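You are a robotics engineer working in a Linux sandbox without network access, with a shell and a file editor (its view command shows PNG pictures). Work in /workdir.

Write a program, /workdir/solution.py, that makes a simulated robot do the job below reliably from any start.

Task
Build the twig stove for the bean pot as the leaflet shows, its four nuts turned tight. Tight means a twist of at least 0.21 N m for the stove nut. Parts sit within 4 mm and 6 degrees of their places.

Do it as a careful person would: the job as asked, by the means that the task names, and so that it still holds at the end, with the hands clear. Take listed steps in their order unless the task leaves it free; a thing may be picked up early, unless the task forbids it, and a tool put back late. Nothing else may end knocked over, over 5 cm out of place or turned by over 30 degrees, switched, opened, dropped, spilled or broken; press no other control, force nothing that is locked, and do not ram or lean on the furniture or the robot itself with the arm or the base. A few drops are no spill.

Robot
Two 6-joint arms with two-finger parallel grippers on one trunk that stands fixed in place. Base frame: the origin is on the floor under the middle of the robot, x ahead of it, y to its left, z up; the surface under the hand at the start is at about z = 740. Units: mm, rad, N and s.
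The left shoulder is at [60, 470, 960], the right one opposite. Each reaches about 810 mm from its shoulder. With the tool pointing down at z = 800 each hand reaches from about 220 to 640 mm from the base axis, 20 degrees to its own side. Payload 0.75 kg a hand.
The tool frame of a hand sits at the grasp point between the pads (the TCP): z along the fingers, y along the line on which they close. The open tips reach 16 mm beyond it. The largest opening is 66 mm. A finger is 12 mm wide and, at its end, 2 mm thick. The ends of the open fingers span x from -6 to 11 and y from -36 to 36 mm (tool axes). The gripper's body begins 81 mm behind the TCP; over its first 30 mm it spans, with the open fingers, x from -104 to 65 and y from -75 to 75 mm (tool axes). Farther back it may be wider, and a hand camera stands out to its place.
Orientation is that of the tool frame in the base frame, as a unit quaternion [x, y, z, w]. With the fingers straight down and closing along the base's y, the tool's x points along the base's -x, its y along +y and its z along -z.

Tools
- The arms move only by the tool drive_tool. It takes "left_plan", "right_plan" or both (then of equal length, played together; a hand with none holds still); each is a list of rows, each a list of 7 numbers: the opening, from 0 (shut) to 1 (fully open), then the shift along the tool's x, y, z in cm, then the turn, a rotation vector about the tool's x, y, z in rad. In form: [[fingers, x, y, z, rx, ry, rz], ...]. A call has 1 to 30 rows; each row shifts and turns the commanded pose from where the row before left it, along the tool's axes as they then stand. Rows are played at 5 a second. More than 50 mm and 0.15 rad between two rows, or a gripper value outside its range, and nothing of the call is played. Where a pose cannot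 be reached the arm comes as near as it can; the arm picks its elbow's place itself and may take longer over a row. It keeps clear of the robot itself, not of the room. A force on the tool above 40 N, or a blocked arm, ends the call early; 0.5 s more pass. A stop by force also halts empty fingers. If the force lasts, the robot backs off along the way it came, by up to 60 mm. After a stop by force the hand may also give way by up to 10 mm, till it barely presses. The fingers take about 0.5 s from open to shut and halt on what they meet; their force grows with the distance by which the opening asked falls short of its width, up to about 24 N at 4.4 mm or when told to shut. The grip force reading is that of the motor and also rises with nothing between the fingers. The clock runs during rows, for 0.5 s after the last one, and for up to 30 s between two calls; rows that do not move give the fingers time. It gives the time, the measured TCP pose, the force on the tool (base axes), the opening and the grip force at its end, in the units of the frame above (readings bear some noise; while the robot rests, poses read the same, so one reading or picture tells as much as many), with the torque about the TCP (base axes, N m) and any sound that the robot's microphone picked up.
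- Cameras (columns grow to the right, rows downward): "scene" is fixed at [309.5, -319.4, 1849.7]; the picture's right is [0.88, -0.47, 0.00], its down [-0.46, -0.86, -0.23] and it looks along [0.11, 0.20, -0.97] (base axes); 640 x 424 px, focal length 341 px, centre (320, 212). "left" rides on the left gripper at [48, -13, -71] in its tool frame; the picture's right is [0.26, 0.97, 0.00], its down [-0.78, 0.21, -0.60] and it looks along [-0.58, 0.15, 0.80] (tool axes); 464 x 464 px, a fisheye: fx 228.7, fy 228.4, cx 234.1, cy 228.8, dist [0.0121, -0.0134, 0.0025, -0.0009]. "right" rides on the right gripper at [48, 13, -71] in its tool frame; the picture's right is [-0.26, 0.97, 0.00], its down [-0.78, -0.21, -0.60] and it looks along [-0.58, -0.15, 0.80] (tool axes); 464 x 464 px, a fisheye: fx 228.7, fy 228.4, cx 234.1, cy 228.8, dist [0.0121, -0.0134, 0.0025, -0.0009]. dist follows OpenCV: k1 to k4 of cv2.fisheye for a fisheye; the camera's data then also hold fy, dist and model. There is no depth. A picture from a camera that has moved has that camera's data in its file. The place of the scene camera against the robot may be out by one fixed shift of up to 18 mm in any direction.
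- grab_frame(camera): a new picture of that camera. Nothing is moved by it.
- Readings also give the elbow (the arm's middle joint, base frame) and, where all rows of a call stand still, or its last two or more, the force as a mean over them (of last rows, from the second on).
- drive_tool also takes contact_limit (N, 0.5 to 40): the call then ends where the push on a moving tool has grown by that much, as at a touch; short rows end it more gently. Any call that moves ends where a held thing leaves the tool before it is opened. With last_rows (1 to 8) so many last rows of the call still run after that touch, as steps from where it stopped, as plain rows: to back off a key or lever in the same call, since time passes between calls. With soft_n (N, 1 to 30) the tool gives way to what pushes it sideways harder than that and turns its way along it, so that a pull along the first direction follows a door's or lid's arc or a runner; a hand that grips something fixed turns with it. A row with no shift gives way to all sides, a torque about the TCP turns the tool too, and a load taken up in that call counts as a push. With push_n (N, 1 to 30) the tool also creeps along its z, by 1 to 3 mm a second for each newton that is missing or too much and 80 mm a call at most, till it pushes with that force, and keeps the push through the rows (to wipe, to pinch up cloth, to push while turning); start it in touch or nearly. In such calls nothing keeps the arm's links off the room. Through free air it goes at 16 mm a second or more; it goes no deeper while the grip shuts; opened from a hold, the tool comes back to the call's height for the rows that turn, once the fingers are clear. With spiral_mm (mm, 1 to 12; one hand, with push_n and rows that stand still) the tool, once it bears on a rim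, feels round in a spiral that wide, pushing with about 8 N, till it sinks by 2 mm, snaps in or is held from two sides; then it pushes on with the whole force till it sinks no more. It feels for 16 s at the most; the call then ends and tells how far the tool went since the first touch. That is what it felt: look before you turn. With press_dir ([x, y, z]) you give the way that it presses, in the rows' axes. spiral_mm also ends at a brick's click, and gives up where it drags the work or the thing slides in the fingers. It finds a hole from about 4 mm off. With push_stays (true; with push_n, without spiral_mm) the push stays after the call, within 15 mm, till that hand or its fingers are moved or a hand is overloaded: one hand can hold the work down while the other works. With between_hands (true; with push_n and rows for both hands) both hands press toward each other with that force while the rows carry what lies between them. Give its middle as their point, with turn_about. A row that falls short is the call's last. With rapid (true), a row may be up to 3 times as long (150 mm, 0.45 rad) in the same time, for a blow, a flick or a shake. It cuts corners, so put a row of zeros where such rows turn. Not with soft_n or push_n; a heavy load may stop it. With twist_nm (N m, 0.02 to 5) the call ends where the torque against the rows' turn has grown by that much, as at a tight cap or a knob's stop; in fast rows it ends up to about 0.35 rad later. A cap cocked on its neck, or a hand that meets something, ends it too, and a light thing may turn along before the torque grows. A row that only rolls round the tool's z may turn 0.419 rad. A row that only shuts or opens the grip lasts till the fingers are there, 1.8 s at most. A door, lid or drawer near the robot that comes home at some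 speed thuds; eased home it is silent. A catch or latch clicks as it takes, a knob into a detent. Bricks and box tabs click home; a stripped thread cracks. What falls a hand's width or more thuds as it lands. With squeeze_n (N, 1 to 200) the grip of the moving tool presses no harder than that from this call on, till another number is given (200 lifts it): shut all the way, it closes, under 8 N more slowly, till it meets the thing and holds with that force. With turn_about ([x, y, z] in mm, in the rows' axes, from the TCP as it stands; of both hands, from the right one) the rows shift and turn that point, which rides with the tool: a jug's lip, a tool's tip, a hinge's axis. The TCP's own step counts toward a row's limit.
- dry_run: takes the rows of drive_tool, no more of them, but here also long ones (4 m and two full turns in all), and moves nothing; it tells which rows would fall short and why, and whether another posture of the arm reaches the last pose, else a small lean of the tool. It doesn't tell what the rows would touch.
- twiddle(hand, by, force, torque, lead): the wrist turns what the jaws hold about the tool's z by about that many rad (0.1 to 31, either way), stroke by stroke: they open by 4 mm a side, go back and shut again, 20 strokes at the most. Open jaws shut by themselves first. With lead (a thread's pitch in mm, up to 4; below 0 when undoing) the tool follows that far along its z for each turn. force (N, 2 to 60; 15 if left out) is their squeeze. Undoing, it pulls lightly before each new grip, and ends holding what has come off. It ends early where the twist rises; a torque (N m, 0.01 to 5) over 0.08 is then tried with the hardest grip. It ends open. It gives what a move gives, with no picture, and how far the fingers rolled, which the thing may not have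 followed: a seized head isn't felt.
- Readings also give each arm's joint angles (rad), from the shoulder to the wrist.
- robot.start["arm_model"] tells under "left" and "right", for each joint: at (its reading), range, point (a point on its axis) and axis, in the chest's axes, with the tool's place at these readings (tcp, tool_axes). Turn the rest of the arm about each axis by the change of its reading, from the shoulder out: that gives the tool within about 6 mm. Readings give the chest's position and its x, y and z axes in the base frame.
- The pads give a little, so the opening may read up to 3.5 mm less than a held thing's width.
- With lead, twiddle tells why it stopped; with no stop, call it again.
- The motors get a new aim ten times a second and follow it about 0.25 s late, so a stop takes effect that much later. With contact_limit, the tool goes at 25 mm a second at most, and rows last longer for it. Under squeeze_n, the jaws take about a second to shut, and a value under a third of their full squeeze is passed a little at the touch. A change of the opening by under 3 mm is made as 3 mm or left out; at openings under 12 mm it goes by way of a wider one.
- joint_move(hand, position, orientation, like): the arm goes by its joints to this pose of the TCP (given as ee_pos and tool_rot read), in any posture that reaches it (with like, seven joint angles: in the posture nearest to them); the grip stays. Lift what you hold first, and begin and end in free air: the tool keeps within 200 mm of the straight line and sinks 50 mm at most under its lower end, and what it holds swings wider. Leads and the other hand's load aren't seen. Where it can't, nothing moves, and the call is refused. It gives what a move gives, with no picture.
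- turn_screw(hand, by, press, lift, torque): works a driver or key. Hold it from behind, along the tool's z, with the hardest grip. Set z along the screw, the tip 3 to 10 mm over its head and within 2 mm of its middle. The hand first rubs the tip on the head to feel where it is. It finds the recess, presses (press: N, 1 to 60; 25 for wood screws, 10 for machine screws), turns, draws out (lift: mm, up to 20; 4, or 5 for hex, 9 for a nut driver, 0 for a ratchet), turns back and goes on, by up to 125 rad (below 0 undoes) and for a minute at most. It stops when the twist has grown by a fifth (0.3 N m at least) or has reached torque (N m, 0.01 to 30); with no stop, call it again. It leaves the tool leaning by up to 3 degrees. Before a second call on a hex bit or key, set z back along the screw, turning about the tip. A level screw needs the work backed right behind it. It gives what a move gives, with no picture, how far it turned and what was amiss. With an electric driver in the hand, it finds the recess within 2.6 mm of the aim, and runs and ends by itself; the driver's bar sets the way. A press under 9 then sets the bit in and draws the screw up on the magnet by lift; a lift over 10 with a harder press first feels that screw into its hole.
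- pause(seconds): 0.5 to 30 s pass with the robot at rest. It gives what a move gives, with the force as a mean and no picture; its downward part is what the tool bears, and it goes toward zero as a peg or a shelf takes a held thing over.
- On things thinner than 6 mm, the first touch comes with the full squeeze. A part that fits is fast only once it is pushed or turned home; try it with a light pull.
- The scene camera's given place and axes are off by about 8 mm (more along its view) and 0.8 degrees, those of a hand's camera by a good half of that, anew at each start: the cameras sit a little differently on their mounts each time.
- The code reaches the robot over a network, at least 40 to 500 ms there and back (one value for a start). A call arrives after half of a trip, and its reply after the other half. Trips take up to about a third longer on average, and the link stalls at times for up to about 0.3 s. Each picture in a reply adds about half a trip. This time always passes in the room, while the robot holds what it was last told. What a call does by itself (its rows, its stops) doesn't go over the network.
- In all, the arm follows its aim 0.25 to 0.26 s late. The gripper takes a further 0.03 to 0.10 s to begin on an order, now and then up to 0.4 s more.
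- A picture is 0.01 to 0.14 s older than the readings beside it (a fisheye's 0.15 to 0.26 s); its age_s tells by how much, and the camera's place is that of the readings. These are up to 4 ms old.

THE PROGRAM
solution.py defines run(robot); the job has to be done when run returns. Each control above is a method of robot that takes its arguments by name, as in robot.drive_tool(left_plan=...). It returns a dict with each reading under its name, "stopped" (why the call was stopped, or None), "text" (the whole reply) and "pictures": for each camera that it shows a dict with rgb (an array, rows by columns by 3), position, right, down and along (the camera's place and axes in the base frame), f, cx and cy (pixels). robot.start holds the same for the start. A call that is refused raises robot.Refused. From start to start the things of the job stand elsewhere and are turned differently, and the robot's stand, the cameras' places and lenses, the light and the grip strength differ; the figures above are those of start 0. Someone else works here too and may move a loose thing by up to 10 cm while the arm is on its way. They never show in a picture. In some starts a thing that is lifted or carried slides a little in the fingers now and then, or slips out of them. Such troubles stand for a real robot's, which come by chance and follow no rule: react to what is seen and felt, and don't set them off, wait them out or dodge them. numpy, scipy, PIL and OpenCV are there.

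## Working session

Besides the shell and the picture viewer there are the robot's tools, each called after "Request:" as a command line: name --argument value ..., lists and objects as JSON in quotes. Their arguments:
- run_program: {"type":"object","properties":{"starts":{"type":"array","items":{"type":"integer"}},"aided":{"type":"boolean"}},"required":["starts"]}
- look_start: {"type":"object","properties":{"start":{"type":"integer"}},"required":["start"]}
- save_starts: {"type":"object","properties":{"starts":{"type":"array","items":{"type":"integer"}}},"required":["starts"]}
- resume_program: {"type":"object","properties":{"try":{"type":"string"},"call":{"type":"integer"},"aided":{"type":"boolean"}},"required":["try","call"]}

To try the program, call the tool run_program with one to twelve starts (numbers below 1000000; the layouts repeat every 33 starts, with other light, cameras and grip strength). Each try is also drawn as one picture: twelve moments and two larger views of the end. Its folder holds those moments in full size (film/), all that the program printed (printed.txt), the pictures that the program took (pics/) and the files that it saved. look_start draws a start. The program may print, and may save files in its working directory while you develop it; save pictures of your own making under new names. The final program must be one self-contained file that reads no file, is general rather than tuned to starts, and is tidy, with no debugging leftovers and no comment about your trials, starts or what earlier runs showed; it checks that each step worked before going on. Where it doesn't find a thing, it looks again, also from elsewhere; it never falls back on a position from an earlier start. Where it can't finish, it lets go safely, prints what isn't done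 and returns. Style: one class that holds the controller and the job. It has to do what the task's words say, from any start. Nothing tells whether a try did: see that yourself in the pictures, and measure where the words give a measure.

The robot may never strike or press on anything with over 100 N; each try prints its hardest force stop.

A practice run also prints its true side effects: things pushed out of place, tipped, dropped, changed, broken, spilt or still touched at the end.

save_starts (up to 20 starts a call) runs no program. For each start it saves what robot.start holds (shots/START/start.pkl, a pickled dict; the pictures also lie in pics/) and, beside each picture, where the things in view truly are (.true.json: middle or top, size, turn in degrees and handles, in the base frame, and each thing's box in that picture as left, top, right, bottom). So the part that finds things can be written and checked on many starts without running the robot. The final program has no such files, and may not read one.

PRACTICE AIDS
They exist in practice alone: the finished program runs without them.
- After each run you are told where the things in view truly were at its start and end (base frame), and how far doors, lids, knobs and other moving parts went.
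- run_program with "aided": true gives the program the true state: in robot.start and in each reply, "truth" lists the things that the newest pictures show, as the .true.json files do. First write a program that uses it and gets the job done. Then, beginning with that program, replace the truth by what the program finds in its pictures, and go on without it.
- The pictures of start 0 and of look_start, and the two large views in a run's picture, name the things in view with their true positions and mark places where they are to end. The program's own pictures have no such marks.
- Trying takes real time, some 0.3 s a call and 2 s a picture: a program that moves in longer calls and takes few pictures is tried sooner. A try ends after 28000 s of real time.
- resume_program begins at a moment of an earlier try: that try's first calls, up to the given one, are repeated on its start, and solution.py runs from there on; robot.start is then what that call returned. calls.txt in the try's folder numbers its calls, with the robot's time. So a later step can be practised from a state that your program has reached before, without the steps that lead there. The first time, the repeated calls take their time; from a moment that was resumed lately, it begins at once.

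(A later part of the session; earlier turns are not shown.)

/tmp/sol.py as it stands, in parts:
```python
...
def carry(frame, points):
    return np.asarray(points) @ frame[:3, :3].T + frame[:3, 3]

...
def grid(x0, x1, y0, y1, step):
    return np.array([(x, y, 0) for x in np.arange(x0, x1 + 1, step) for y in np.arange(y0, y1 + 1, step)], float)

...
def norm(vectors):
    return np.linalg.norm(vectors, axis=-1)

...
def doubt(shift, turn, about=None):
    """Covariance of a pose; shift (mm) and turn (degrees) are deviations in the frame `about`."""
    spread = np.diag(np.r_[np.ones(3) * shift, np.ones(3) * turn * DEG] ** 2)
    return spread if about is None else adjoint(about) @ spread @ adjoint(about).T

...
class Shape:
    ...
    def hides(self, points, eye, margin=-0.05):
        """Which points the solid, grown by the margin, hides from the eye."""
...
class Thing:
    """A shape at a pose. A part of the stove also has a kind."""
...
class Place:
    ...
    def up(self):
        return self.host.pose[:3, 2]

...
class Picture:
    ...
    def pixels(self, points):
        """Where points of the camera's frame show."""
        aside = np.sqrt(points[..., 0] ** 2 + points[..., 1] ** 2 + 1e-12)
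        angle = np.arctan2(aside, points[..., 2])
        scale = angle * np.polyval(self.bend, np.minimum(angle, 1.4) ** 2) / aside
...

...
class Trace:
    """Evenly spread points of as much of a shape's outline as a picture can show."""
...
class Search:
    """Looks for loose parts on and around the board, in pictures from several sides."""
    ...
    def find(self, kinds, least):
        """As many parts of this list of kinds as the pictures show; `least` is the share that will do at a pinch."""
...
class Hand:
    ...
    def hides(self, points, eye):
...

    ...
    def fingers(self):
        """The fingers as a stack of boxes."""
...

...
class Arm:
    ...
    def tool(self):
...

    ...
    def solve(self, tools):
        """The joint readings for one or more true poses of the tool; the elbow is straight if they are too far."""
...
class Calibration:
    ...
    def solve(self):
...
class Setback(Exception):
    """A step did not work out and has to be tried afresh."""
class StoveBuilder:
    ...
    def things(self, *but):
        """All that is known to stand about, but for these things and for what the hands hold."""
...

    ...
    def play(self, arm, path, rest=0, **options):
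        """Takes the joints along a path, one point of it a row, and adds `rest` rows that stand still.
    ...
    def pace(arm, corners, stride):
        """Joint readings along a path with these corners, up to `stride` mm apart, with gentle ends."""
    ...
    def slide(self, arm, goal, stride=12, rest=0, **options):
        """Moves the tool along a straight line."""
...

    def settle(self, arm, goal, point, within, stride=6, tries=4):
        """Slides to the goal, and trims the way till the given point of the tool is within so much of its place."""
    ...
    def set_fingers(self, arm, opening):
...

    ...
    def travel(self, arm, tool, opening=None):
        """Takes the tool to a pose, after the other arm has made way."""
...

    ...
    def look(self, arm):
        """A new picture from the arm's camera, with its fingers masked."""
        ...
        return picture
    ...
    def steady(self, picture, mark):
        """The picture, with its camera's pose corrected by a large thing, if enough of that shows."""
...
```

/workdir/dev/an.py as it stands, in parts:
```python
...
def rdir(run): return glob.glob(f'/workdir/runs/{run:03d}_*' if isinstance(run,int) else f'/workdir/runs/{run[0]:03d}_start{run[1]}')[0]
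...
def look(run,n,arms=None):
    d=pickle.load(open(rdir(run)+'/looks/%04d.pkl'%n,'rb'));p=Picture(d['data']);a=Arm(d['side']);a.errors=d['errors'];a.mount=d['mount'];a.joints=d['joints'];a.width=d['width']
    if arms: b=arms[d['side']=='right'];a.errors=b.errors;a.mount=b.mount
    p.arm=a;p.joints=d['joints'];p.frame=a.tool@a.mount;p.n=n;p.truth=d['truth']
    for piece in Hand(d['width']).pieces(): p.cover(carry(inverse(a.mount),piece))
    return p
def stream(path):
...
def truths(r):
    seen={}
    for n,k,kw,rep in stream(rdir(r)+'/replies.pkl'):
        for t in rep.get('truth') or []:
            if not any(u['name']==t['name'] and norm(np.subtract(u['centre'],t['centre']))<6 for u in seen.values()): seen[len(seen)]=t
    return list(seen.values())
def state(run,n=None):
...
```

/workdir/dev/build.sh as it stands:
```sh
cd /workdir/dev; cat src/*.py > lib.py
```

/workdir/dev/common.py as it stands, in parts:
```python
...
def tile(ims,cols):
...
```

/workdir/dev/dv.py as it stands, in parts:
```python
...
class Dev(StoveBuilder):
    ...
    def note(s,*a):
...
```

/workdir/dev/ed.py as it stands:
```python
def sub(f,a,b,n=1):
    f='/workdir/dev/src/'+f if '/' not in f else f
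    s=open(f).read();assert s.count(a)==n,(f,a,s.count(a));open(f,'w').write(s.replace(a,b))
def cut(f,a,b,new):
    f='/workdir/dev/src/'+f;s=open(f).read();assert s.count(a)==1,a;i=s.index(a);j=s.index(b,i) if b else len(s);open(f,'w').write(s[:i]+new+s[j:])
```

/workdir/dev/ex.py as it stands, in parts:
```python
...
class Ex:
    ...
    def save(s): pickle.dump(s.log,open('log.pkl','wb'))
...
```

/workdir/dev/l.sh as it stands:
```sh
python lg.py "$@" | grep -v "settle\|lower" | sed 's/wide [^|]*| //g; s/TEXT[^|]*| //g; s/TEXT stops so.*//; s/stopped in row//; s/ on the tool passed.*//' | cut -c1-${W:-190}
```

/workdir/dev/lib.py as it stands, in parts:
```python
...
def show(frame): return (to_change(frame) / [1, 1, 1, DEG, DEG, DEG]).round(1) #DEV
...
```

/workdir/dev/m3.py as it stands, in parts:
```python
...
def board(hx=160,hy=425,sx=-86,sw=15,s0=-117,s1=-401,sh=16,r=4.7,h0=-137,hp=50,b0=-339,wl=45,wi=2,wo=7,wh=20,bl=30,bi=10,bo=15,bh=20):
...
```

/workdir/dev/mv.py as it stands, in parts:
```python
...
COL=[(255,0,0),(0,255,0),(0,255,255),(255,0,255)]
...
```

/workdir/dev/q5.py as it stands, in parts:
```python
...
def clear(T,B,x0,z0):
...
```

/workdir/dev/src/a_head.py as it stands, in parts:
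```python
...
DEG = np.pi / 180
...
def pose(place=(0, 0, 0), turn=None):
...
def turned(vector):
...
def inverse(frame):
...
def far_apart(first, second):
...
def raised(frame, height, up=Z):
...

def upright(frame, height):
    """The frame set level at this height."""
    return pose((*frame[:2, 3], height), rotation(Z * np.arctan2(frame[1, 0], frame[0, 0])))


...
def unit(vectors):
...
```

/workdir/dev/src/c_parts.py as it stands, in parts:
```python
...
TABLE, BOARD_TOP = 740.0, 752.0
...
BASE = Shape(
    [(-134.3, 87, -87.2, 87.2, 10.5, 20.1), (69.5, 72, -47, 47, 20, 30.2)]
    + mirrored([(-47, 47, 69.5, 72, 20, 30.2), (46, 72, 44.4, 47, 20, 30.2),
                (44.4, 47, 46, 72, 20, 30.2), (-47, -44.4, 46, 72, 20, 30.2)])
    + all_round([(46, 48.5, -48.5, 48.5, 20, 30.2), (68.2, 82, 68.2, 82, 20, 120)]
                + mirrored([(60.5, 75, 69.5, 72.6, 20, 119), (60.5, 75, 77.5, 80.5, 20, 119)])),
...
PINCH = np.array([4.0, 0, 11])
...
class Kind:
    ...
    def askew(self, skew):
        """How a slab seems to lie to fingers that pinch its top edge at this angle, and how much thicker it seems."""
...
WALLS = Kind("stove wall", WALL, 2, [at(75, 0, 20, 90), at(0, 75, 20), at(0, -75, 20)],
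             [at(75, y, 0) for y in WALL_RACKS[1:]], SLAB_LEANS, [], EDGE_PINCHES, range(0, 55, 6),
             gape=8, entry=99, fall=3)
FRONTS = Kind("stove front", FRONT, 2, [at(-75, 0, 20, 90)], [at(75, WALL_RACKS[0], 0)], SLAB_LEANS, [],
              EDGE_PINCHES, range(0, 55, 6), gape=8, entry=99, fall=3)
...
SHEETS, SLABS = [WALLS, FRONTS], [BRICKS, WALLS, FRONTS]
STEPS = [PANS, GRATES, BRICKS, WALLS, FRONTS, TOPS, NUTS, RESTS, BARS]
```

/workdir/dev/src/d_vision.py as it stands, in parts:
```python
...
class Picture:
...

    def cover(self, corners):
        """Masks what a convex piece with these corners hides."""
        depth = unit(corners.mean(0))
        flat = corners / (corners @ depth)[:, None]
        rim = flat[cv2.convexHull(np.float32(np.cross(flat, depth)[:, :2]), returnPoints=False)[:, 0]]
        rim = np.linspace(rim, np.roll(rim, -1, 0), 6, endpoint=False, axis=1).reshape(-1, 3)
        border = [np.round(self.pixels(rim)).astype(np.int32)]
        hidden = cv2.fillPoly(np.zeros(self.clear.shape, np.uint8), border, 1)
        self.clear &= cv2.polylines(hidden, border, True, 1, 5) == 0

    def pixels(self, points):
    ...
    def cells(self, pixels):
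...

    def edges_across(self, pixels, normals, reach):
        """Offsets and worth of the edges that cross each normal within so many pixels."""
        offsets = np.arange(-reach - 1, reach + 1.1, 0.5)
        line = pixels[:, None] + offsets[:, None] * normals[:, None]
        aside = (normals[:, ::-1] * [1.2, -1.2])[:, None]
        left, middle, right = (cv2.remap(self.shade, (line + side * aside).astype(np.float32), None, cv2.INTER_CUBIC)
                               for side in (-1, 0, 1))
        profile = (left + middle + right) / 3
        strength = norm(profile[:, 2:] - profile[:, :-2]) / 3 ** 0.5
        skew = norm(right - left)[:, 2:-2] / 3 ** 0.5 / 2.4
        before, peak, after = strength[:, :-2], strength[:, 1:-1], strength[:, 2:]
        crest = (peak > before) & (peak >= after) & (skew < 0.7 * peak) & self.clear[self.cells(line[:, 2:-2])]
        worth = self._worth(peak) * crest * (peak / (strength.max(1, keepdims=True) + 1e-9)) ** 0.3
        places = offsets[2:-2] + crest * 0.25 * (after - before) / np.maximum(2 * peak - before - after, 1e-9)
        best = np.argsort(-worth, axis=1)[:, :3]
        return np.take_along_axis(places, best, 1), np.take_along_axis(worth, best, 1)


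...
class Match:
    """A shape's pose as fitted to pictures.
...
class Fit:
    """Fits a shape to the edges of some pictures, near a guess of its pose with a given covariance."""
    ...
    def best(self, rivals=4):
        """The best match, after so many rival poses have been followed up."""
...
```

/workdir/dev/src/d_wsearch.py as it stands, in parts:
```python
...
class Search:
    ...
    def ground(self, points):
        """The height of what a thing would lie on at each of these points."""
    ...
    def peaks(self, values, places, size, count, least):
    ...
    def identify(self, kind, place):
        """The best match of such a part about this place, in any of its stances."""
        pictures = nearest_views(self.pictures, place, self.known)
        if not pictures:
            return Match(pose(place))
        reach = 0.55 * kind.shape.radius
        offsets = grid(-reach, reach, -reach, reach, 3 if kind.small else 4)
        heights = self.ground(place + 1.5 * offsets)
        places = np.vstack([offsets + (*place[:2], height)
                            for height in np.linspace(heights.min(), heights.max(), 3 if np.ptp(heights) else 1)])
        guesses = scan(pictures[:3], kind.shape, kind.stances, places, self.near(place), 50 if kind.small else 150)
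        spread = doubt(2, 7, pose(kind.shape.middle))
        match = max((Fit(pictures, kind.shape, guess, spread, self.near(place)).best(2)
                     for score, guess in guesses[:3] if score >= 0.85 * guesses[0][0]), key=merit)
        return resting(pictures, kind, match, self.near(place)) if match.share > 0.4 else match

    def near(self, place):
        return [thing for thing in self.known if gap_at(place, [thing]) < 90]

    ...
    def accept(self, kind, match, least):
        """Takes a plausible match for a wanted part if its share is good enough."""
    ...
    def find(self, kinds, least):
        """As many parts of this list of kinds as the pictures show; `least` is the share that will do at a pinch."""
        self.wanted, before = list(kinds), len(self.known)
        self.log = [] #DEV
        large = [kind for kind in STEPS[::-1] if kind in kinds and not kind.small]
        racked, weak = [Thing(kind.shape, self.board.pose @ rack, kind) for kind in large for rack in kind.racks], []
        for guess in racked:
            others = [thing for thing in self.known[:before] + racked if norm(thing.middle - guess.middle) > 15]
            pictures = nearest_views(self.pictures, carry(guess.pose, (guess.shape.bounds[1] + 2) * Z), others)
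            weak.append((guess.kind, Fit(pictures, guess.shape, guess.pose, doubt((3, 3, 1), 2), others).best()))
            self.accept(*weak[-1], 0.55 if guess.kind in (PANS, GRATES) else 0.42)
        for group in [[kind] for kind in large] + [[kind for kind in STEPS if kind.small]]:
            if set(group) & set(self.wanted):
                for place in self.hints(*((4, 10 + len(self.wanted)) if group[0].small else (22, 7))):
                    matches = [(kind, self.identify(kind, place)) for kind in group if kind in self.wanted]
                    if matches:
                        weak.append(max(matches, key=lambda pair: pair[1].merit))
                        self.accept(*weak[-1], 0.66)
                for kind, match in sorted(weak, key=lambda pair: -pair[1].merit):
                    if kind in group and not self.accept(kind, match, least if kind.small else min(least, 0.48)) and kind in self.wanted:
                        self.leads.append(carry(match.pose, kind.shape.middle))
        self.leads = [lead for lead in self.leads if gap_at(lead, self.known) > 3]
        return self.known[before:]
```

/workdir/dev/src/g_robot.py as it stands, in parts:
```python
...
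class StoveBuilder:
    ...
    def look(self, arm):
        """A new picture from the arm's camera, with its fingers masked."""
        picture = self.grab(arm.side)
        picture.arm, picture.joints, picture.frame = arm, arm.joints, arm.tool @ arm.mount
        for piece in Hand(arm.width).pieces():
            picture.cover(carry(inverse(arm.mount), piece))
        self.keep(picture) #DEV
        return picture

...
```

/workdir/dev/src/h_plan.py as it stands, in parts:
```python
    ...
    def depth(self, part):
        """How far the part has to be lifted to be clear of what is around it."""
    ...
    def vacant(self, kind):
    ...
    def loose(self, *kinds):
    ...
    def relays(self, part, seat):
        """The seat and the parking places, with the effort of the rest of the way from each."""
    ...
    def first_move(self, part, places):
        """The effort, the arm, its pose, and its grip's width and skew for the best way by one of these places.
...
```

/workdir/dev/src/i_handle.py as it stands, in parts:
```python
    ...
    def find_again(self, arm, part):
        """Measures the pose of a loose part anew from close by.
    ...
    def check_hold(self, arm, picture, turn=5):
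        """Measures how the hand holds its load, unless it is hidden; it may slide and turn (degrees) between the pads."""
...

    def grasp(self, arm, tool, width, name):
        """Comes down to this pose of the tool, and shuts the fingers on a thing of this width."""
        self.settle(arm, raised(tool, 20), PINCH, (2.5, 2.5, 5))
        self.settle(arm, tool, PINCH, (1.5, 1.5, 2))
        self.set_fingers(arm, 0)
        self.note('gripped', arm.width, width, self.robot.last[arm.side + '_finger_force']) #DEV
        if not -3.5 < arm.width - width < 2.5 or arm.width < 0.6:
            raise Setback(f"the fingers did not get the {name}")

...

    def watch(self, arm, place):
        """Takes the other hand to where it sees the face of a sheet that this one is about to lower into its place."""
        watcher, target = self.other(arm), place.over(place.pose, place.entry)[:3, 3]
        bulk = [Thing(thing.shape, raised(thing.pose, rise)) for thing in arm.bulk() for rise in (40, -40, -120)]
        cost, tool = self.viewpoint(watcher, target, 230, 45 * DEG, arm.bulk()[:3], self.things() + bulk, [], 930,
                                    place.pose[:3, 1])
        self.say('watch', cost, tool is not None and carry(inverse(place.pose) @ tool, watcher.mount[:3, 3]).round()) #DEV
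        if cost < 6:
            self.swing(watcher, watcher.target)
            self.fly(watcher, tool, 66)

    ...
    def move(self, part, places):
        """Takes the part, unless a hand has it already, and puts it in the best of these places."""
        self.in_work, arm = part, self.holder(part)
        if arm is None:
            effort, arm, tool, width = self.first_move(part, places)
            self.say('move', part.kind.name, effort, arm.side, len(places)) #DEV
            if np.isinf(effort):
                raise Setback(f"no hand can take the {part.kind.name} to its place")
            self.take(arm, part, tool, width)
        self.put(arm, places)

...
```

```bash
cd /workdir/dev; cat > /tmp/e.py <<'E'
from ed import sub, cut
sub('a_head.py','''def upright(frame''','''def backed(tool, distance):
    """The tool's pose, drawn back upward along its pads."""
    return raised(tool, distance, unit(Z - tool[2, 1] * tool[:3, 1]))


def upright(frame''')
cut('i_handle.py','    def grasp(','    def watch(','''    def grasp(self, arm, tool, width, name, extra=0.0):
        """Comes down to this pose of the tool, and shuts the fingers on a thing of this width, or up to `extra` more."""
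        self.settle(arm, backed(tool, 20), PINCH, (2.5, 2.5, 5))
        self.settle(arm, tool, PINCH, (1.5, 1.5, 2))
        self.set_fingers(arm, 0)
        self.note('gripped', arm.width, width, extra, self.robot.last[arm.side + '_finger_force']) #DEV
        if not -3.5 < arm.width - width < 2.5 + extra or arm.width < 0.6:
            raise Setback(f"the fingers did not get the {name}")

    def prise(self, arm, part, skew):
        """Raises a slab that is pinched askew about its foot, till it lies along the fingers."""
        grip, angles = inverse(part.pose @ part.kind.askew(skew)[0]) @ arm.tool, np.linspace(0, skew, 7)
        tools = [part.pose @ turned(X * angle) @ part.kind.askew(skew - angle)[0] @ grip for angle in angles]
        self.play(arm, self.pace(arm, arm.solve(pose(arm.trim) @ tools), 5), rest=1)
        self.note('prised', arm.width, arm.force) #DEV
        part.pose = part.pose @ turned(X * skew)

    def take(self, arm, part, tool, width, skew):
        """Grips the part at this pose of the tool and lifts it clear."""
        grip, (seeming, extra) = inverse(part.pose) @ tool, part.kind.askew(skew)
        self.travel(arm, backed(tool, 28), min(width + extra + 2 * part.kind.gape, 66))
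        self.find_again(arm, part)
        if far_apart(tool, part.pose @ grip):
            raise Setback(f"the {part.kind.name} has moved")
        self.grasp(arm, part.pose @ grip, width, part.kind.name, 1.5 * extra)
        if skew:
            self.prise(arm, part, skew)
        arm.load, arm.grip, arm.hold = part, inverse(seeming) @ grip, inverse(arm.tool) @ part.pose
        self.slide(arm, raised(arm.tool, self.depth(part) + 12), 6, rest=1)
        self.check_hold(arm, self.look(arm))

''')
sub('i_handle.py','''            effort, arm, tool, width = self.first_move(part, places)
            self.say('move', part.kind.name, effort, arm.side, len(places)) #DEV''','''            effort, arm, *grip = self.first_move(part, places)
            self.say('move', part.kind.name, effort, arm.side, len(places), grip[2] / DEG or '') #DEV''')
sub('i_handle.py','self.take(arm, part, tool, width)','self.take(arm, part, *grip)')
sub('d_wsearch.py','''        heights = self.ground(place + 1.5 * offsets)
        places = np.vstack([offsets + (*place[:2], height)
                            for height in np.linspace(heights.min(), heights.max(), 3 if np.ptp(heights) else 1)])
''','''        ground = self.ground(place + 1.5 * offsets)
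        heights = np.unique(np.linspace(ground.min(), ground.max() + 18 * (kind in SLABS), 3))
        places = np.vstack([offsets + (*place[:2], height) for height in heights])
''')
E
python - < /tmp/e.py; sh build.sh; W=250 sh l.sh 58:109 378 440; W=250 sh l.sh 50:37 303 335;  W=250 sh l.sh 46:37 204 225
```

```text
378 again stove wall 0.81 407.38 2.12 [ 0.9 1.7 -2.7 -0.6 -0. -0.1]
381 r1 [ 460 -458  849] w2.7 F[-4  0  4] gripped 2.7 2.6 22.0
382 r10 [ 458 -458  882] w2.7 F[ 0  0 -8] 
383 hold 2.7 0.63 524 6.51 [ 3. -0.5 1. -1. -0.7 -0. ] | put 1.29 3
384 r26 [ 292 -122 1000] w0.0 F[0 0 0] SETBACK  22 (right hand): the held thing left the tool; the commanded pose is now the measured one
385 r3 [ 292 -122 1000] w0.0 F[0 1 2] 
386 r1 [ 292 -122 1000] w14.1 F[1 2 1] 
387 r9 [ 292 -122 1045] w14.1 F[ 0  1 -4] 
388 r0 [ 291 -122 1046] w14.1 F[2 2 0] 
389 r12 [ 358 -136 1000] w66.1 F[-1  0  3] 
390 drift 0.53 1789.27 2.64 [-2.7 1.4 -0.5 -0. 0.4 0.1]
391 r11 [ 351 -452  964] w66.1 F[8 0 1] 
392 l17 [325  -3 982] w65.7 F[-5  8  0] 
393 drift 0.73 651.5 2.01 [-2.6 -2.7 0.2 -0.3 0.3 -0.2] | * base 0.59 3768.16 [ 0.3 -0.6 0.2 0.1 0.2 -0. ]
394 l15 [352 458 964] w65.7 F[ 8 -1  0] 
395 r27 [ 286 -144  993] w66.1 F[0 0 3] 
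396 drift 0.47 1589.81 1.01 [-0.6 1.4 -0.4 0.1 0.2 0.1]
397 r26 [ 351 -454  963] w66.1 F[0 0 4] 
398 l27 [277 -37 970] w65.7 F[1 0 2] 
399 drift 0.82 627.13 2.23 [-3.4 -2.7 -0.7 -0. 0.3 -0.3] | * found stove wall 0.25 1443.56 [-2. 13.1 2.6 -1.2 -0.1 -2.9] | in seat 0.0 0.0 0.0 | * search 0 ['stove wall'] [[425.0, -247.0, 800.0], [459.0, -423.0, 802.0]]
400 l16 [350 457 964] w65.7 F[ 7  0 -1] 
401 r10 [ 465 -293  907] w66.1 F[-9 -2  0] 
402 drift 0.52 3061.35 2.35 [-3. 1.5 -0.1 -0. 0.2 0.2]
403 r9 [ 498 -468  908] w66.1 F[-10   2   0] 
404 drift 0.47 3569.78 2.91 [-2.3 2.8 0.3 0.1 -0.1 0.1]
405 r13 [ 323 -437  881] w66.1 F[ 7  2 -1] 
406 drift 0.52 3257.23 5.38 [ 1.5 -0.1 1. 0.3 0.3 -0.2]
407 r10 [ 450 -502  883] w66.1 F[-6  1  0] 
408 drift 0.55 3418.24 7.53 [ 0.8 -1.1 -2. -0.3 0.6 0. ] | * search 1 [] [] | * move stove wall inf left 6 | SETBACK no hand can take the stove wall to its place
409 r3 [ 448 -502  882] w66.1 F[4 0 1] 
410 r9 [ 449 -504  920] w66.1 F[ 1  0 -5] 
411 r0 [ 449 -504  921] w66.1 F[ 2  0 -5] 
412 r9 [ 429 -304  968] w66.1 F[-8 -2 -2] 
413 drift 0.64 2758.1 2.25 [-1. 0.7 -0.4 -0.1 0.3 0.1]
414 r25 [ 421 -174  947] w66.1 F[-7 -7 -2] 
415 drift 0.64 1994.95 2.25 [ 0.7 0.9 -0.6 0.1 -0.4 0.2] | * found stove wall 0.73 1041.03 [ 0.3 -0.1 -0. -0. -0.1 -0.1] | in seat 0.0 0.0 0.0 | * move stove wall inf left 6 | SETBACK no hand can take the stove wall to its place
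416 r3 [ 421 -174  947] w66.1 F[-5 -6  0] 
417 r9 [ 421 -175  984] w66.1 F[-2 -3 -4] 
418 r0 [ 421 -174  985] w66.1 F[-1 -2 -4] 
419 r9 [ 358 -201  951] w66.1 F[6 8 0] 
420 drift 0.62 2263.08 1.48 [ 1.7 2. 0.2 0.2 -0.2 0.1]
421 r15 [ 418 -316  966] w66.1 F[8 2 0] 
422 drift 0.61 2215.61 1.82 [ 1. 1.5 0.6 0.2 -0.2 -0. ] | * found stove wall 0.79 1070.86 [ 0.2 0.7 -0.2 -0.3 -0. 0.4] | in seat 0.0 0.0 0.0 | * move stove wall inf left 6 | SETBACK no hand can take the stove wall to its place
423 r3 [ 418 -316  966] w66.1 F[7 3 2] 
424 r9 [ 418 -317 1003] w66.1 F[ 1  1 -3] 
425 r0 [ 418 -317 1004] w66.1 F[ 1  1 -4] 
426 r8 [ 410 -276  974] w66.1 F[-7 -4 -2] 
427 drift 0.67 2177.94 0.59 [ 0.2 0.2 -0.1 0. -0. -0. ]
428 r17 [ 420 -175  948] w66.1 F[ -9 -10  -2] 
429 drift 0.65 1921.32 4.54 [ 0.2 1.3 -0.9 -0.1 -0.5 0.2] | * found stove wall 0.76 1018.18 [ 0.3 -0.8 0. 0.2 -0.2 -0.6] | in seat 0.0 0.0 0.0 | * move stove wall inf left 6 | SETBACK no hand can take the stove wall to its place
430 r3 [ 419 -177  945] w66.1 F[8 9 1] 
431 r9 [ 420 -176  986] w66.1 F[ 0  0 -4] 
432 r0 [ 420 -176  986] w66.1 F[ 1  0 -4] 
433 r13 [ 416 -187  954] w66.1 F[10 12  1] 
434 drift 0.61 2735.1 2.06 [ 1.3 0. 0.2 0.3 -0.1 -0.2]
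435 r16 [ 465 -337  950] w66.1 F[12  2 -1] 
436 drift 0.55 2498.41 2.2 [-2.1 -0.4 -1. -0.1 -0.1 0.3] | * found stove wall 0.77 1065.0 [-0.5 0.3 -0.3 -0.3 0.2 0.6] | in seat 0.0 0.0 0.0 | * move stove wall inf left 6 | SETBACK no hand can take the stove wall to its place
437 r3 [ 465 -337  950] w66.1 F[ 0  0 -1] 
438 r9 [ 465 -338  988] w66.1 F[ 1  1 -4] 
439 r0 [ 465 -338  988] w66.1 F[ 1  1 -4] 
440 r14 [ 448 -242  968] w66.1 F[-9 -6 -3] 
303 r11 [ 459 -417  885] w2.4 F[ 1  0 -9] 
304 hold 2.4 0.68 618 4.9 [ 1.3 -0.3 12.7 -1. -0.9 0.1] | put 0.0
305 r12 [ 434 -258  969] w0.0 F[ 1  0 -1] SETBACK  8 (right hand): the held thing left the tool; the commanded pose is now the measured one
306 r3 [ 434 -258  968] w0.0 F[5 3 2] 
307 r1 [ 434 -258  967] w14.0 F[4 2 2] 
308 r9 [ 432 -258 1010] w14.0 F[ 2  2 -3] 
309 r0 [ 433 -257 1013] w14.0 F[-3 -2 -4] 
310 r8 [ 442 -217  975] w66.0 F[-9 -6 -2] 
311 drift 0.7 1367.76 1.39 [-2.4 1.5 -0.5 -0. 0. 0.2]
312 r20 [ 408 -358  951] w66.0 F[2 0 4] 
313 drift 0.53 2977.49 0.63 [ 0.2 -0.2 1.6 0.1 0.1 -0.2] | * found stove wall 0.29 1647.7 [-1.8 -8.2 5.8 0.8 0.1 1.8] | in seat 0.0 0.0 0.0 | * search 0 [] [] | * move stove wall 1.8 right 1
314 r12 [ 457 -411  876] w19.2 F[ 1 -1  3] 
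315 again stove wall 0.6 418.95 7.78 [ 3.7 6.5 3.2 -0.9 1. 0.3]
320 r1 [ 462 -402  848] w0.0 F[ 2 -1  7] gripped 0.0 3 | SETBACK the fingers did not get the stove wall
321 r3 [ 459 -404  846] w0.0 F[ 5  2 -1] 
322 r1 [ 459 -405  846] w14.0 F[2 0 0] 
323 r9 [ 462 -404  886] w14.0 F[ 1 -1 -5] 
324 r0 [ 462 -404  887] w14.0 F[ 0  0 -6] 
325 r8 [ 440 -369  976] w66.0 F[ 1  0 -4] 
326 drift 0.53 1985.94 0.96 [-1.3 -1.9 -0.7 -0.1 0.1 -0.1]
327 r25 [ 538 -457  958] w66.0 F[-14   2  -3] 
328 drift 0.54 2582.08 8.12 [ 1.4 1. -1.5 0.1 0.6 -0.4] | * found stove wall 0.0 0.0 [0. 0. 0. 0. 0. 0.] | in seat 0.0 0.0 0.0 | * search 0 ['stove wall'] [[459.0, -391.0, 805.0], [461.0, -430.0, 798.0]]
329 r14 [ 498 -335  911] w66.0 F[6 3 2] 
330 drift 0.46 2601.45 1.67 [-1.1 1.6 0.8 0.3 0.5 -0.1]
331 r21 [ 417 -470  910] w66.0 F[ 7 -2 -2] 
332 drift 0.51 2986.11 2.93 [ 2.9 -0.1 2.8 0.3 -0.5 -0.3]
333 r28 [ 356 -452  962] w66.0 F[ 0  0 -4] 
334 l11 [368 189 866] w66.0 F[-6  4  1] 
335 drift 0.8 705.15 0.3 [ 0.3 0.3 -0.1 0.1 -0.2 -0. ]
204 hold 2.4 0.66 607 12.67 [-3.9 -0.1 7.6 -0.5 6. 0.2] | put 0.07
205 r30 [ 456 -412  975] w0.0 F[-1  0  0] SETBACK  7 (right hand): the held thing left the tool; the commanded pose is now the measured one
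206 r3 [ 456 -412  975] w0.0 F[-1 -1  0] 
207 r1 [ 456 -412  975] w14.0 F[0 0 0] 
208 r9 [ 455 -412 1015] w14.0 F[ 1  1 -4] 
209 r0 [ 455 -412 1016] w14.0 F[-1 -1 -4] 
210 r15 [ 444 -346  963] w66.0 F[0 1 3] 
211 drift 0.6 2789.49 1.18 [-0.5 -1.9 1.4 0.1 0.2 -0.1]
212 r25 [ 492 -476  968] w66.0 F[ 0 -1  2] 
213 drift 0.57 2029.49 0.87 [ 0.3 -1.3 -0.6 -0. 0.2 0. ] | * found stove wall 0.24 1860.23 [ 7.1 -12.3 5.2 -3.7 -1.3 0.6] | * search 0 ['stove wall'] [[456.0, -387.0, 799.0], [449.0, -424.0, 803.0]]
214 r16 [ 506 -335  904] w66.0 F[-13  -4  -1] 
215 drift 0.48 3504.31 4.58 [-3.3 -1.7 -4.7 -0.6 0.1 0.6]
216 r23 [ 425 -452  923] w66.0 F[ 7 -1 -1] 
217 drift 0.43 2603.86 0.22 [-1.3 -0.8 -0.2 -0.1 0.1 0. ]
218 r13 [ 354 -452  962] w66.0 F[6 1 0] 
219 l14 [305 149 873] w65.6 F[-4  7  0] 
220 drift 0.69 763.89 8.78 [ 3.9 -1.8 11.3 -0.9 -0.7 0.4]
221 l13 [344 457 960] w65.6 F[ 7 -1  0] 
222 r29 [272 -14 881] w66.0 F[0 1 3] 
223 drift 0.78 383.38 3.62 [ 1.3 4.5 -0.6 0.1 -0.4 -0.1] | * search 1 ['stove wall'] [[450.0, -422.0, 800.0]]
224 r20 [ 479 -399  925] w66.0 F[ 1 -1 -4] 
225 drift 0.5 2674.91 0.89 [ 0.7 -0.7 0.3 -0.1 -0.3 0. ]
```

```bash
cd /workdir/dev; cat pk.py; ls ../runs/050_start37/ck* ../runs/046_start37/ck* ../runs/058_start109/ck* | sed 's/.*runs.//' | tr '\n' ' '; cat > /tmp/e.py <<'E'
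from an import *
import time
ims=[]
for r,n0,ns in [((58,109),384,(413,415)),((50,37),305,(311,313)),((46,37),205,(211,213))]:
    c=max(k for k in (int(f.split('_')[-1][:-4]) for f in glob.glob(rdir(r)+'/ck_*')) if k<n0)
    b=state(r,c);b.setbacks=1
    rs={k:rep for k,_,kw,rep in stream(rdir(r)+'/replies.pkl') if k==n0-3}
    w=min(b.loose(WALLS),key=lambda p:norm(p.middle-rs[n0-3]['right_ee_pos']));b.parts.remove(w)
    ps=[b.steady(look(r,n),b.board) for n in ns]
    t0=time.time();s=Search(ps,b.board,b.things());f=s.find([WALLS],.54)
    print(r,round(time.time()-t0),[(round(float(l[1]),2),int(l[2]),l[3].round().tolist(),bool(l[4])) for l in s.log])
    for p in ps:
        im=up(np.uint8(255*(p.rgb/255.)**.75),1)
        for t in f:
            tr=Trace(p,t.shape,t.pose,b.things(),900)
            for u in p.pixels(carry(inverse(p.frame)@t.pose,tr.points)): cv2.circle(im,tuple(np.round(u*8).astype(int)),5,COL[0],-1,cv2.LINE_AA,3)
        ims.append(im)
    for t in f:
        b.parts.append(t);b.step=WALLS;t0=time.time();print(show(t.pose),t.pose[:3,2].round(2));o=b.first_move(t,b.relays(t,b.vacant(WALLS)[0]));print(o[0],o[1].side,o[2].round(2),o[4]/DEG,time.time()-t0)
save('a.png',tile(ims[::2]+ims[1::2],3));print('drawn')
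E
python - < /tmp/e.py
```

```text
"""pickle shapes and kinds by name, so that checkpoints survive edits"""
import copyreg,lib
def named(n): return getattr(lib,n)
def red(o):
    for k,v in vars(lib).items():
        if v is o: return named,(k,)
    return object.__reduce_ex__(o,2)
copyreg.pickle(lib.Shape,red);copyreg.pickle(lib.Kind,red)
046_start37/ck_104.pkl 046_start37/ck_119.pkl 046_start37/ck_129.pkl 046_start37/ck_144.pkl 046_start37/ck_154.pkl 046_start37/ck_169.pkl 046_start37/ck_180.pkl 046_start37/ck_195.pkl 046_start37/ck_297.pkl 046_start37/ck_314.pkl 046_start37/ck_326.pkl 046_start37/ck_366.pkl 046_start37/ck_372.pkl 046_start37/ck_38.pkl 046_start37/ck_48.pkl 046_start37/ck_59.pkl 046_start37/ck_80.pkl 046_start37/ck_93.pkl 050_start37/ck_1014.pkl 050_start37/ck_165.pkl 050_start37/ck_185.pkl 050_start37/ck_197.pkl 050_start37/ck_217.pkl 050_start37/ck_227.pkl 050_start37/ck_243.pkl 050_start37/ck_253.pkl 050_start37/ck_266.pkl 050_start37/ck_276.pkl 050_start37/ck_293.pkl 050_start37/ck_38.pkl 050_start37/ck_413.pkl 050_start37/ck_440.pkl 050_start37/ck_453.pkl 050_start37/ck_469.pkl 050_start37/ck_58.pkl 050_start37/ck_921.pkl 050_start37/ck_958.pkl 058_start109/ck_142.pkl 058_start109/ck_156.pkl 058_start109/ck_178.pkl 058_start109/ck_191.pkl 058_start109/ck_208.pkl 058_start109/ck_218.pkl 058_start109/ck_233.pkl 058_start109/ck_241.pkl 058_start109/ck_259.pkl 058_start109/ck_270.pkl 058_start109/ck_302.pkl 058_start109/ck_314.pkl 058_start109/ck_340.pkl 058_start109/ck_351.pkl 058_start109/ck_376.pkl 058_start109/ck_38.pkl 058_start109/ck_48.pkl 058_start109/ck_59.pkl 058_start109/ck_85.pkl (58, 109) 0 [(0.23, 838, [463.0, -429.0, 802.0], False), (0.46, 272, [463.0, -475.0, 804.0], True), (0.43, 198, [462.0, -493.0, 800.0], False)]
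[ 463.  -468.5  755.2    7.5    0.3    0. ] [ 0.01 -0.13  0.99]
1.9444644640030448 right [[  -1.     -0.     -0.01  467.49]
 [  -0.      0.99    0.13 -481.57]
 [   0.01    0.13   -0.99  854.28]
 [   0.      0.      0.      1.  ]] 0.0 1.0256545543670654
(50, 37) 0 [(0.56, 244, [456.0, -420.0, 801.0], True), (0.74, 325, [458.0, -464.0, 802.0], False), (0.63, 200, [460.0, -506.0, 801.0], False)]
[ 457.6 -423.9  751.2   -5.    -1.6   -0.3] [-0.03  0.09  1.  ]
2.3624237787366424 right [[  -0.96    0.01   -0.28  462.04]
 [   0.03    1.     -0.08 -415.46]
 [   0.28   -0.09   -0.96  849.26]
 [   0.      0.      0.      1.  ]] 0.0 0.949897050857544
(46, 37) 1 [(0.21, 926, [449.0, -425.0, 802.0], False), (0.7, 975, [458.0, -465.0, 802.0], False), (0.73, 856, [457.0, -505.0, 802.0], False), (0.73, 856, [457.0, -505.0, 802.0], False), (0.7, 975, [458.0, -465.0, 802.0], False), (0.21, 926, [449.0, -425.0, 802.0], False)]
drawn
```

```bash
cd /workdir/dev; cat > q37.py <<'E'
"""holds that slid, and what followed"""
import glob,re,sys
for f in sorted(glob.glob('/workdir/runs/*/log.txt')):
    r=f.split('/')[-2]
    if int(r[:3])<int(sys.argv[1]): continue
    cur=None;out=[]
    def flush(end):
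        global cur
        if cur and cur[2] and (max(h[1] for h in cur[2])>5.5 or 'left the tool' in end):
            out.append('%s %s: %s -> %s'%(cur[0],cur[1],' '.join('%d:%.0f/%.0f'%h for h in cur[2][:5]),end[:45]))
        elif cur and 'left the tool' in end: out.append('%s %s: in lift'%(cur[0],cur[1]))
        cur=None
    kind=''
    for l in open(f):
        if l[0]!='[': continue
        n=int(l[1:].split()[0]);t=l[l.find(']')+2:].strip()
        if t.startswith('* move'): kind=t.split()[3]
        if t.startswith('gripped'): cur=(n,kind,[])
        if t.startswith('hold') and cur:
            v=[float(x) for x in t[t.find('[')+1:-1].split()];cur[2].append((n,v[2],v[4]))
        if t.startswith('* inserted'): flush('ok')
        if t.startswith('SETBACK'): flush(re.sub(r'stopped in | \(\w+ hand\)|the held thing ','',t[8:]))
    if out: print(r,' || '.join(out))
E
python q37.py 50 | cut -c1-520
```

```text
050_start34 110 grate: in lift || 331 wall: 333:2/-0 336:7/3 340:7/3 347:7/3 351:7/3 -> ok || 490 nut: 492:-1/-0 -> row 6: left the tool; the commanded pose is n
050_start35 604 wall: 606:1/-5 608:9/-1 613:13/-1 620:13/-1 623:11/-1 -> ok || 1198 bar: 1200:9/-6 1203:6/0 1206:6/1 1210:6/2 -> ok
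050_start37 64 pan: 66:-0/-0 -> row 1: left the tool; the commanded pose is n || 302 wall: 304:13/-1 -> row 8: left the tool; the commanded pose is n
050_start42 314 wall: 316:5/-2 318:6/-1 321:6/-1 326:6/-1 329:3/-1 -> ok
050_start44 359 wall: 361:7/-0 364:8/-2 367:8/-0 373:8/-1 376:6/2 -> ok
050_start61 282 brick: in lift || 303 brick: in lift
051_start37 68 pan: 70:-0/-1 73:5/-0 76:8/-0 83:7/-1 -> ok || 137 brick: in lift
051_start39 122 grate: in lift || 171 brick: 173:-0/-1 175:6/-1 178:6/-1 184:6/-1 190:5/-2 -> ok || 576 wall: in lift
051_start55 174 grate: in lift || 196 grate: in lift || 618 wall: 620:-6/-0 622:-6/-1 624:-5/1 632:-5/6 637:-4/11 -> the stove wall does not sit in the hand as it
051_start61 277 brick: 279:0/3 281:4/2 286:5/2 290:6/2 -> ok || 300 brick: 302:0/-0 -> row 4: left the tool; the commanded pose is n
052_start42 265 nut: in lift || 852 nut: 854:1/1 857:8/5 859:8/5 867:8/5 872:7/5 -> ok
052_start55 162 nut: in lift
052_start61 330 wall: 332:-3/1 335:-2/-1 339:-2/-1 347:0/3 351:7/-2 -> ok || 585 wall: 587:4/2 589:6/3 594:9/1 601:11/1 605:11/1 -> the stove wall does not sit in the hand as it
053_start70 264 wall: 266:3/-2 268:4/1 272:7/-0 283:8/-0 287:4/-1 -> ok || 378 top: 380:0/1 382:6/1 384:6/1 393:6/3 401:6/2 -> ok || 782 bar: 784:-4/2 -> row 8: left the tool; the commanded pose is n || 964 bar: 966:1/-1 969:4/12 972:10/12 979:10/12 985:11/12 -> ok
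053_start88 301 wall: 303:-0/-1 306:8/-0 310:8/-0 321:10/-0 326:7/-0 -> ok
053_start90 502 nut: 504:-0/0 -> row 5: left the tool; the commanded pose is n || 574 nut: 576:1/-0 579:7/6 582:8/6 590:8/6 593:8/6 -> ok
053_start94 567 wall: 569:5/-1 571:6/-1 576:6/-1 580:6/-2 582:6/-2 -> ok || 1157 bar: 1159:0/-2 1162:2/2 1166:6/3 1172:5/5 1175:4/4 -> ok
055_start101 971 rest: 973:14/2 -> row 3: left the tool; the commanded pose is n
055_start117 289 wall: 291:4/0 293:9/1 298:9/1 309:9/1 316:7/-0 -> ok || 327 wall: 329:4/-1 331:12/1 336:13/1 344:12/1 348:13/2 -> ok
058_start108 54 pan: 56:-0/-1 -> row 6: left the tool; the commanded pose is n || 423 wall: 425:-3/-0 428:2/1 431:3/1 441:6/1 445:2/2 -> ok || 523 wall: 525:1/-0 528:5/-2 533:6/-2 545:7/-3 549:6/-2 -> ok || 559 front: in lift
058_start109 267 brick: 269:4/1 271:3/1 276:4/1 283:6/-3 288:4/4 -> ok || 381 wall: 383:1/-1 -> row 22: left the tool; the commanded pose is 
058_start111 745 bar: 747:7/-2 749:8/-3 753:8/-3 756:8/-3 -> ok || 764 bar: in lift
058_start112 144 pan: 146:-2/-0 148:6/-1 151:7/-0 158:6/-1 -> ok || 304 wall: 306:13/7 309:14/1 314:12/-1 326:11/-1 331:9/-3 -> the stove wall has slid in the fingers || 367 wall: 369:7/11 -> the stove wall can't be put down as it is hel || 616 top: 618:-0/0 620:-0/0 623:-0/0 631:-0/0 637:6/-0 -> ok || 881 nut: 883:-1/-1 -> row 6: left the tool; the commanded pose is n || 1045 rest: 1047:1/-1 -> row 4: left the tool; the commanded pose is n
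058_start114 806 wall: in lift || 828 wall: 830:5/1 -> row 6: left the tool; the commanded pose is n
058_start134 341 wall: 343:-0/-4 346:5/-2 351:6/-1 361:7/-1 365:5/-1 -> ok
058_start139 816 rest: in lift
059_start109 104 rest: 106:0/-0 -> row 13: left the tool; the commanded pose is  || 319 wall: 321:-1/-3 328:7/-0 333:7/-0 345:6/-0 351:2/0 -> ok
059_start112 185 grate: in lift
059_start134 433 wall: 435:1/0 442:3/1 446:3/1 458:3/1 467:-2/-2 -> ok
```

```bash
cd /workdir/dev; cat > /tmp/e2.py <<'E'
from ed import sub, cut
sub('d_vision.py','''    def cover(self, corners):
        """Masks what a convex piece with these corners hides."""
''','''    def patch(self, corners):
        """A map of what a convex piece with these corners, in the camera's frame, hides."""
''')
sub('d_vision.py','''        self.clear &= cv2.polylines(hidden, border, True, 1, 5) == 0
''','''        return cv2.polylines(hidden, border, True, 1, 5) > 0
''')
sub('g_robot.py','picture.cover(carry(inverse(arm.mount), piece))','picture.clear &= ~picture.patch(carry(inverse(arm.mount), piece))')
sub('/workdir/dev/an.py','p.cover(carry(inverse(a.mount),piece))','p.clear&=~p.patch(carry(inverse(a.mount),piece))')
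sub('d_vision.py','''    def edges_across(self''','''    def painted(self, kind, known):
        """A map: 1 on this kind's paint, but for that of the known parts; -1 off it, where nothing known may hide it."""
        like, tall = np.zeros((2, *self.clear.shape), bool)
        for thing in known:
            corners = carry(inverse(self.frame) @ thing.pose, list(itertools.product(*thing.shape.bounds.T)))
            if (thing.kind or thing.shape is BASE) and (corners @ corners.mean(0)).min() > 0:
                tall |= self.patch(corners)
                like |= self.patch(corners) & (thing.kind is kind)
        tints = np.array(PAINTS[kind])
        return np.where((self.shade @ tints.T).min(2) > 1, 1.0 - like, tall - 1.0) * self.clear

    def edges_across(self''')
sub('c_parts.py','''STEPS = [''','''PAINTS = {WALLS: [(-7, 7, 0), (-8, 24, -16)], FRONTS: [(2.4, -2.4, 0)]}
STEPS = [''')
sub('d_wsearch.py','''    def near(self, place):''','''    def by_paint(self, kind):
        """The best match of a sheet, begun from the poses that cover most of the paint that is unaccounted for."""
        maps = {picture: picture.painted(kind, self.known) for picture in self.pictures}

        def paint(picture, points):
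            return maps[picture][picture.cells(picture.pixels(carry(inverse(picture.frame), points)))]

        points = np.array([self.spots * [1, 1, 0] + (BOARD_TOP + height) * Z for height in (0, 20, 40, 60)])
        votes = sum(paint(picture, points) * (norm(points - picture.eye) < 450) for picture in self.pictures)
        face, matches = grid(-62, 62, 4, 95, 13) @ np.array([X, Z, Y]), [Match(pose())]
        for place in self.peaks(np.maximum(votes, 0).max(0), points[1], 22, 2, 0.1):
            pictures = sorted(self.pictures, key=lambda picture: norm(picture.eye - place))[:4]
            places = np.vstack([grid(-60, 60, -60, 60, 10) + (*place[:2], self.ground(place[None])[0] + height)
                                for height in (0, 19)])
            guesses = []
            for stance in kind.stances:
                scores = sum(paint(picture, places[:, None] + carry(stance, face)).sum(1)
                             * np.abs(unit(places + 30 * Z - picture.eye) @ stance[:3, 1]) for picture in pictures)
                guesses.append((scores.max(), pose(places[scores.argmax()]) @ stance))
            matches += [Fit(pictures, kind.shape, guess, doubt(5, 5, pose(kind.shape.middle)), self.known).best()
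                        for _, guess in sorted(guesses, key=lambda pair: -pair[0])[:12]]
            self.dbg = maps, matches, place #DEV
        return max(matches, key=support)

    def near(self, place):''')
sub('d_wsearch.py','''        racked, weak = [Thing(kind.shape, self.board.pose @ rack, kind) for kind in large for rack in kind.racks], []
''','''        racked, weak = [Thing(kind.shape, self.board.pose @ rack, kind) for kind in large for rack in kind.racks], []
        if kinds in ([WALLS], [FRONTS]) and self.pictures:
            weak.append((kinds[0], self.by_paint(kinds[0])))
            self.accept(*weak[-1], 0.48)
''')
E
python - < /tmp/e2.py; sh build.sh; cat > /tmp/e.py <<'E'
from an import *
import time
ims=[]
for r,n0,ns in [((58,109),384,(402,404)),((50,37),305,(311,313)),((46,37),205,(211,213))]:
    c=max(k for k in (int(f.split('_')[-1][:-4]) for f in glob.glob(rdir(r)+'/ck_*')) if k<n0)
    b=state(r,c);b.setbacks=1
    rs={k:rep for k,_,kw,rep in stream(rdir(r)+'/replies.pkl') if k==n0-3}
    w=min(b.loose(WALLS),key=lambda p:norm(p.middle-rs[n0-3]['right_ee_pos']));b.parts.remove(w)
    ps=[b.steady(look(r,n),b.board) for n in ns]
    t0=time.time();s=Search(ps,b.board,b.things());f=s.find([WALLS],.54)
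    print(r,round(time.time()-t0),[(round(float(l[1]),2),int(l[2]),l[3].round().tolist(),bool(l[4])) for l in s.log[:1]],[(round(float(m.share),2),int(m.length)) for m in s.dbg[1]])
    for p in ps:
        im=np.uint8(255*(p.rgb/255.)**.75);m=s.dbg[0][p];im[m>0,2]=255;im[m==0]//=2
        for t in f:
            tr=Trace(p,t.shape,t.pose,b.things(),900)
            for u in p.pixels(carry(inverse(p.frame)@t.pose,tr.points)): cv2.circle(im,tuple(np.round(u*8).astype(int)),5,COL[0],-1,cv2.LINE_AA,3)
        ims.append(im[:400])
    for t in f:
        b.parts.append(t);b.step=WALLS;t0=time.time();print(show(t.pose),t.pose[:3,2].round(2));o=b.first_move(t,b.relays(t,b.vacant(WALLS)[0]));print(o[0],o[1].side,o[2][:3,2:].T.round(2).tolist(),o[4]/DEG,time.time()-t0)
save('a.png',tile(ims[::2]+ims[1::2],3));print('drawn')
E
python - < /tmp/e.py
```

```text
(58, 109) 3 [(0.77, 1101, [409.0, -260.0, 762.0], True)] [(0.0, 0), (0.76, 1039), (0.68, 962), (0.76, 1049), (0.69, 987), (0.77, 1045), (0.76, 1070), (0.68, 936), (0.68, 995), (0.68, 977), (0.76, 1024), (0.77, 1074), (0.68, 943), (0.76, 1018), (0.75, 1050), (0.68, 970), (0.69, 970), (0.77, 1047), (0.67, 899), (0.76, 1064), (0.69, 1017), (0.76, 1035), (0.77, 1101), (0.69, 995), (0.39, 562)]
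[ 420.3 -211.5  763.3   90.8  -15.1   -6. ] [-0.23 -0.97 -0.03]
inf left [[0.9, 0.1, -0.42], [364.96, -284.9, 763.5]] -59.99999999999999 1.7494869232177734
(50, 37) 4 [(0.66, 760, [426.0, -360.0, 793.0], True)] [(0.0, 0), (0.66, 745), (0.65, 753), (0.66, 764), (0.66, 757), (0.5, 808), (0.51, 825), (0.4, 917), (0.4, 975), (0.66, 760), (0.66, 764), (0.5, 802), (0.41, 824), (0.65, 738), (0.66, 753), (0.4, 840), (0.5, 801), (0.5, 799), (0.66, 765), (0.66, 762), (0.36, 937), (0.66, 739), (0.42, 830), (0.41, 815), (0.41, 902)]
[ 425.8 -329.1  754.2   37.9   -0.1   -0.1] [-0.   -0.61  0.79]
5.384249126424802 right [[-0.31, 0.13, -0.94], [432.74, -384.74, 831.49]] -29.999999999999996 1.7148144245147705
(46, 37) 4 [(0.69, 644, [451.0, -422.0, 786.0], True)] [(0.0, 0), (0.36, 633), (0.68, 639), (0.69, 644), (0.69, 639), (0.69, 620), (0.4, 667), (0.28, 638), (0.34, 685), (0.42, 622), (0.28, 724), (0.69, 593), (0.37, 697), (0.69, 643), (0.29, 715), (0.32, 591), (0.68, 629), (0.32, 456), (0.69, 611), (0.69, 615), (0.51, 546), (0.35, 635), (0.47, 743), (0.69, 617), (0.28, 707)]
[ 451.1 -458.2  752.1   -0.4   70.7  164.8] [0.   0.72 0.69]
6.78076914041621 right [[0.31, -0.27, -0.91], [451.55, -391.05, 822.6]] -29.999999999999996 1.7979810237884521
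drawn
```

View /workdir/view/a.png

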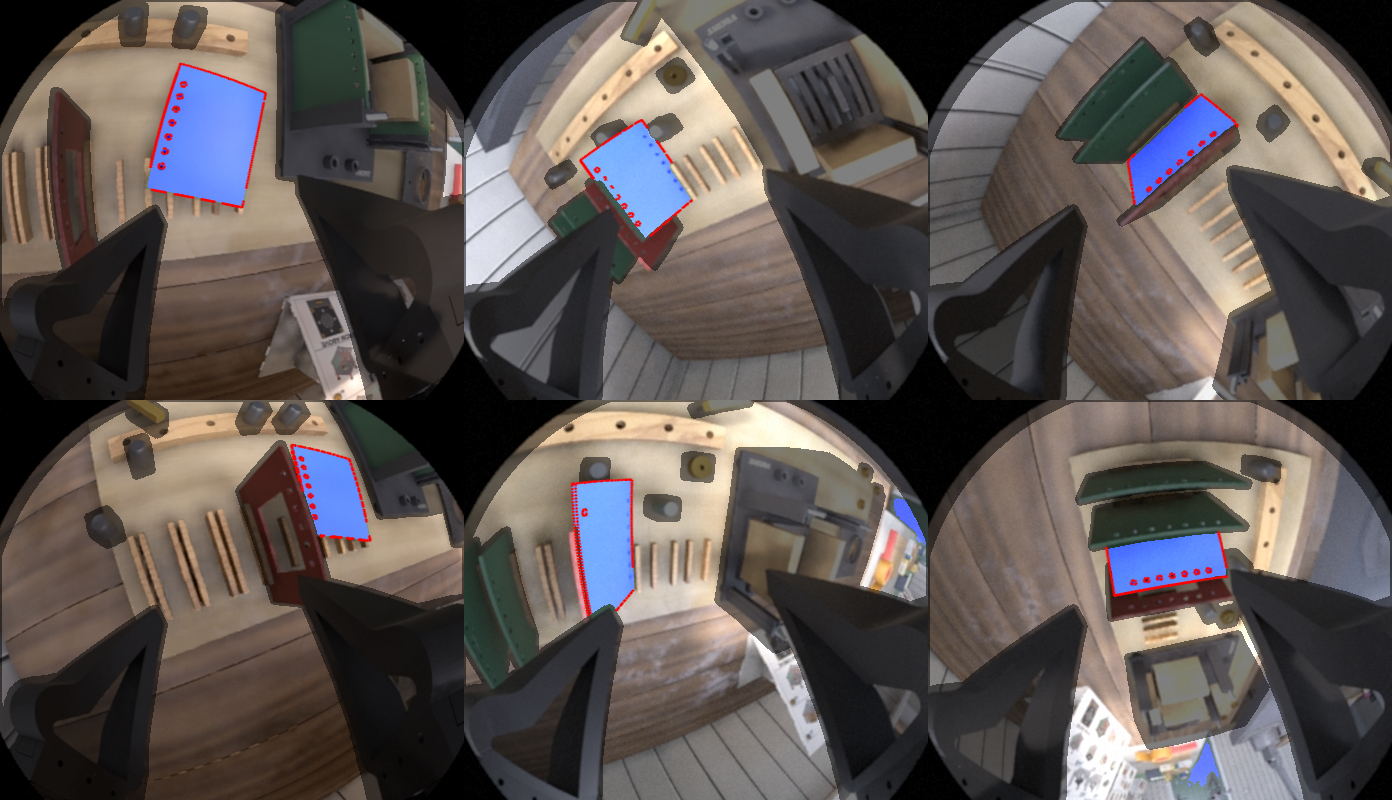

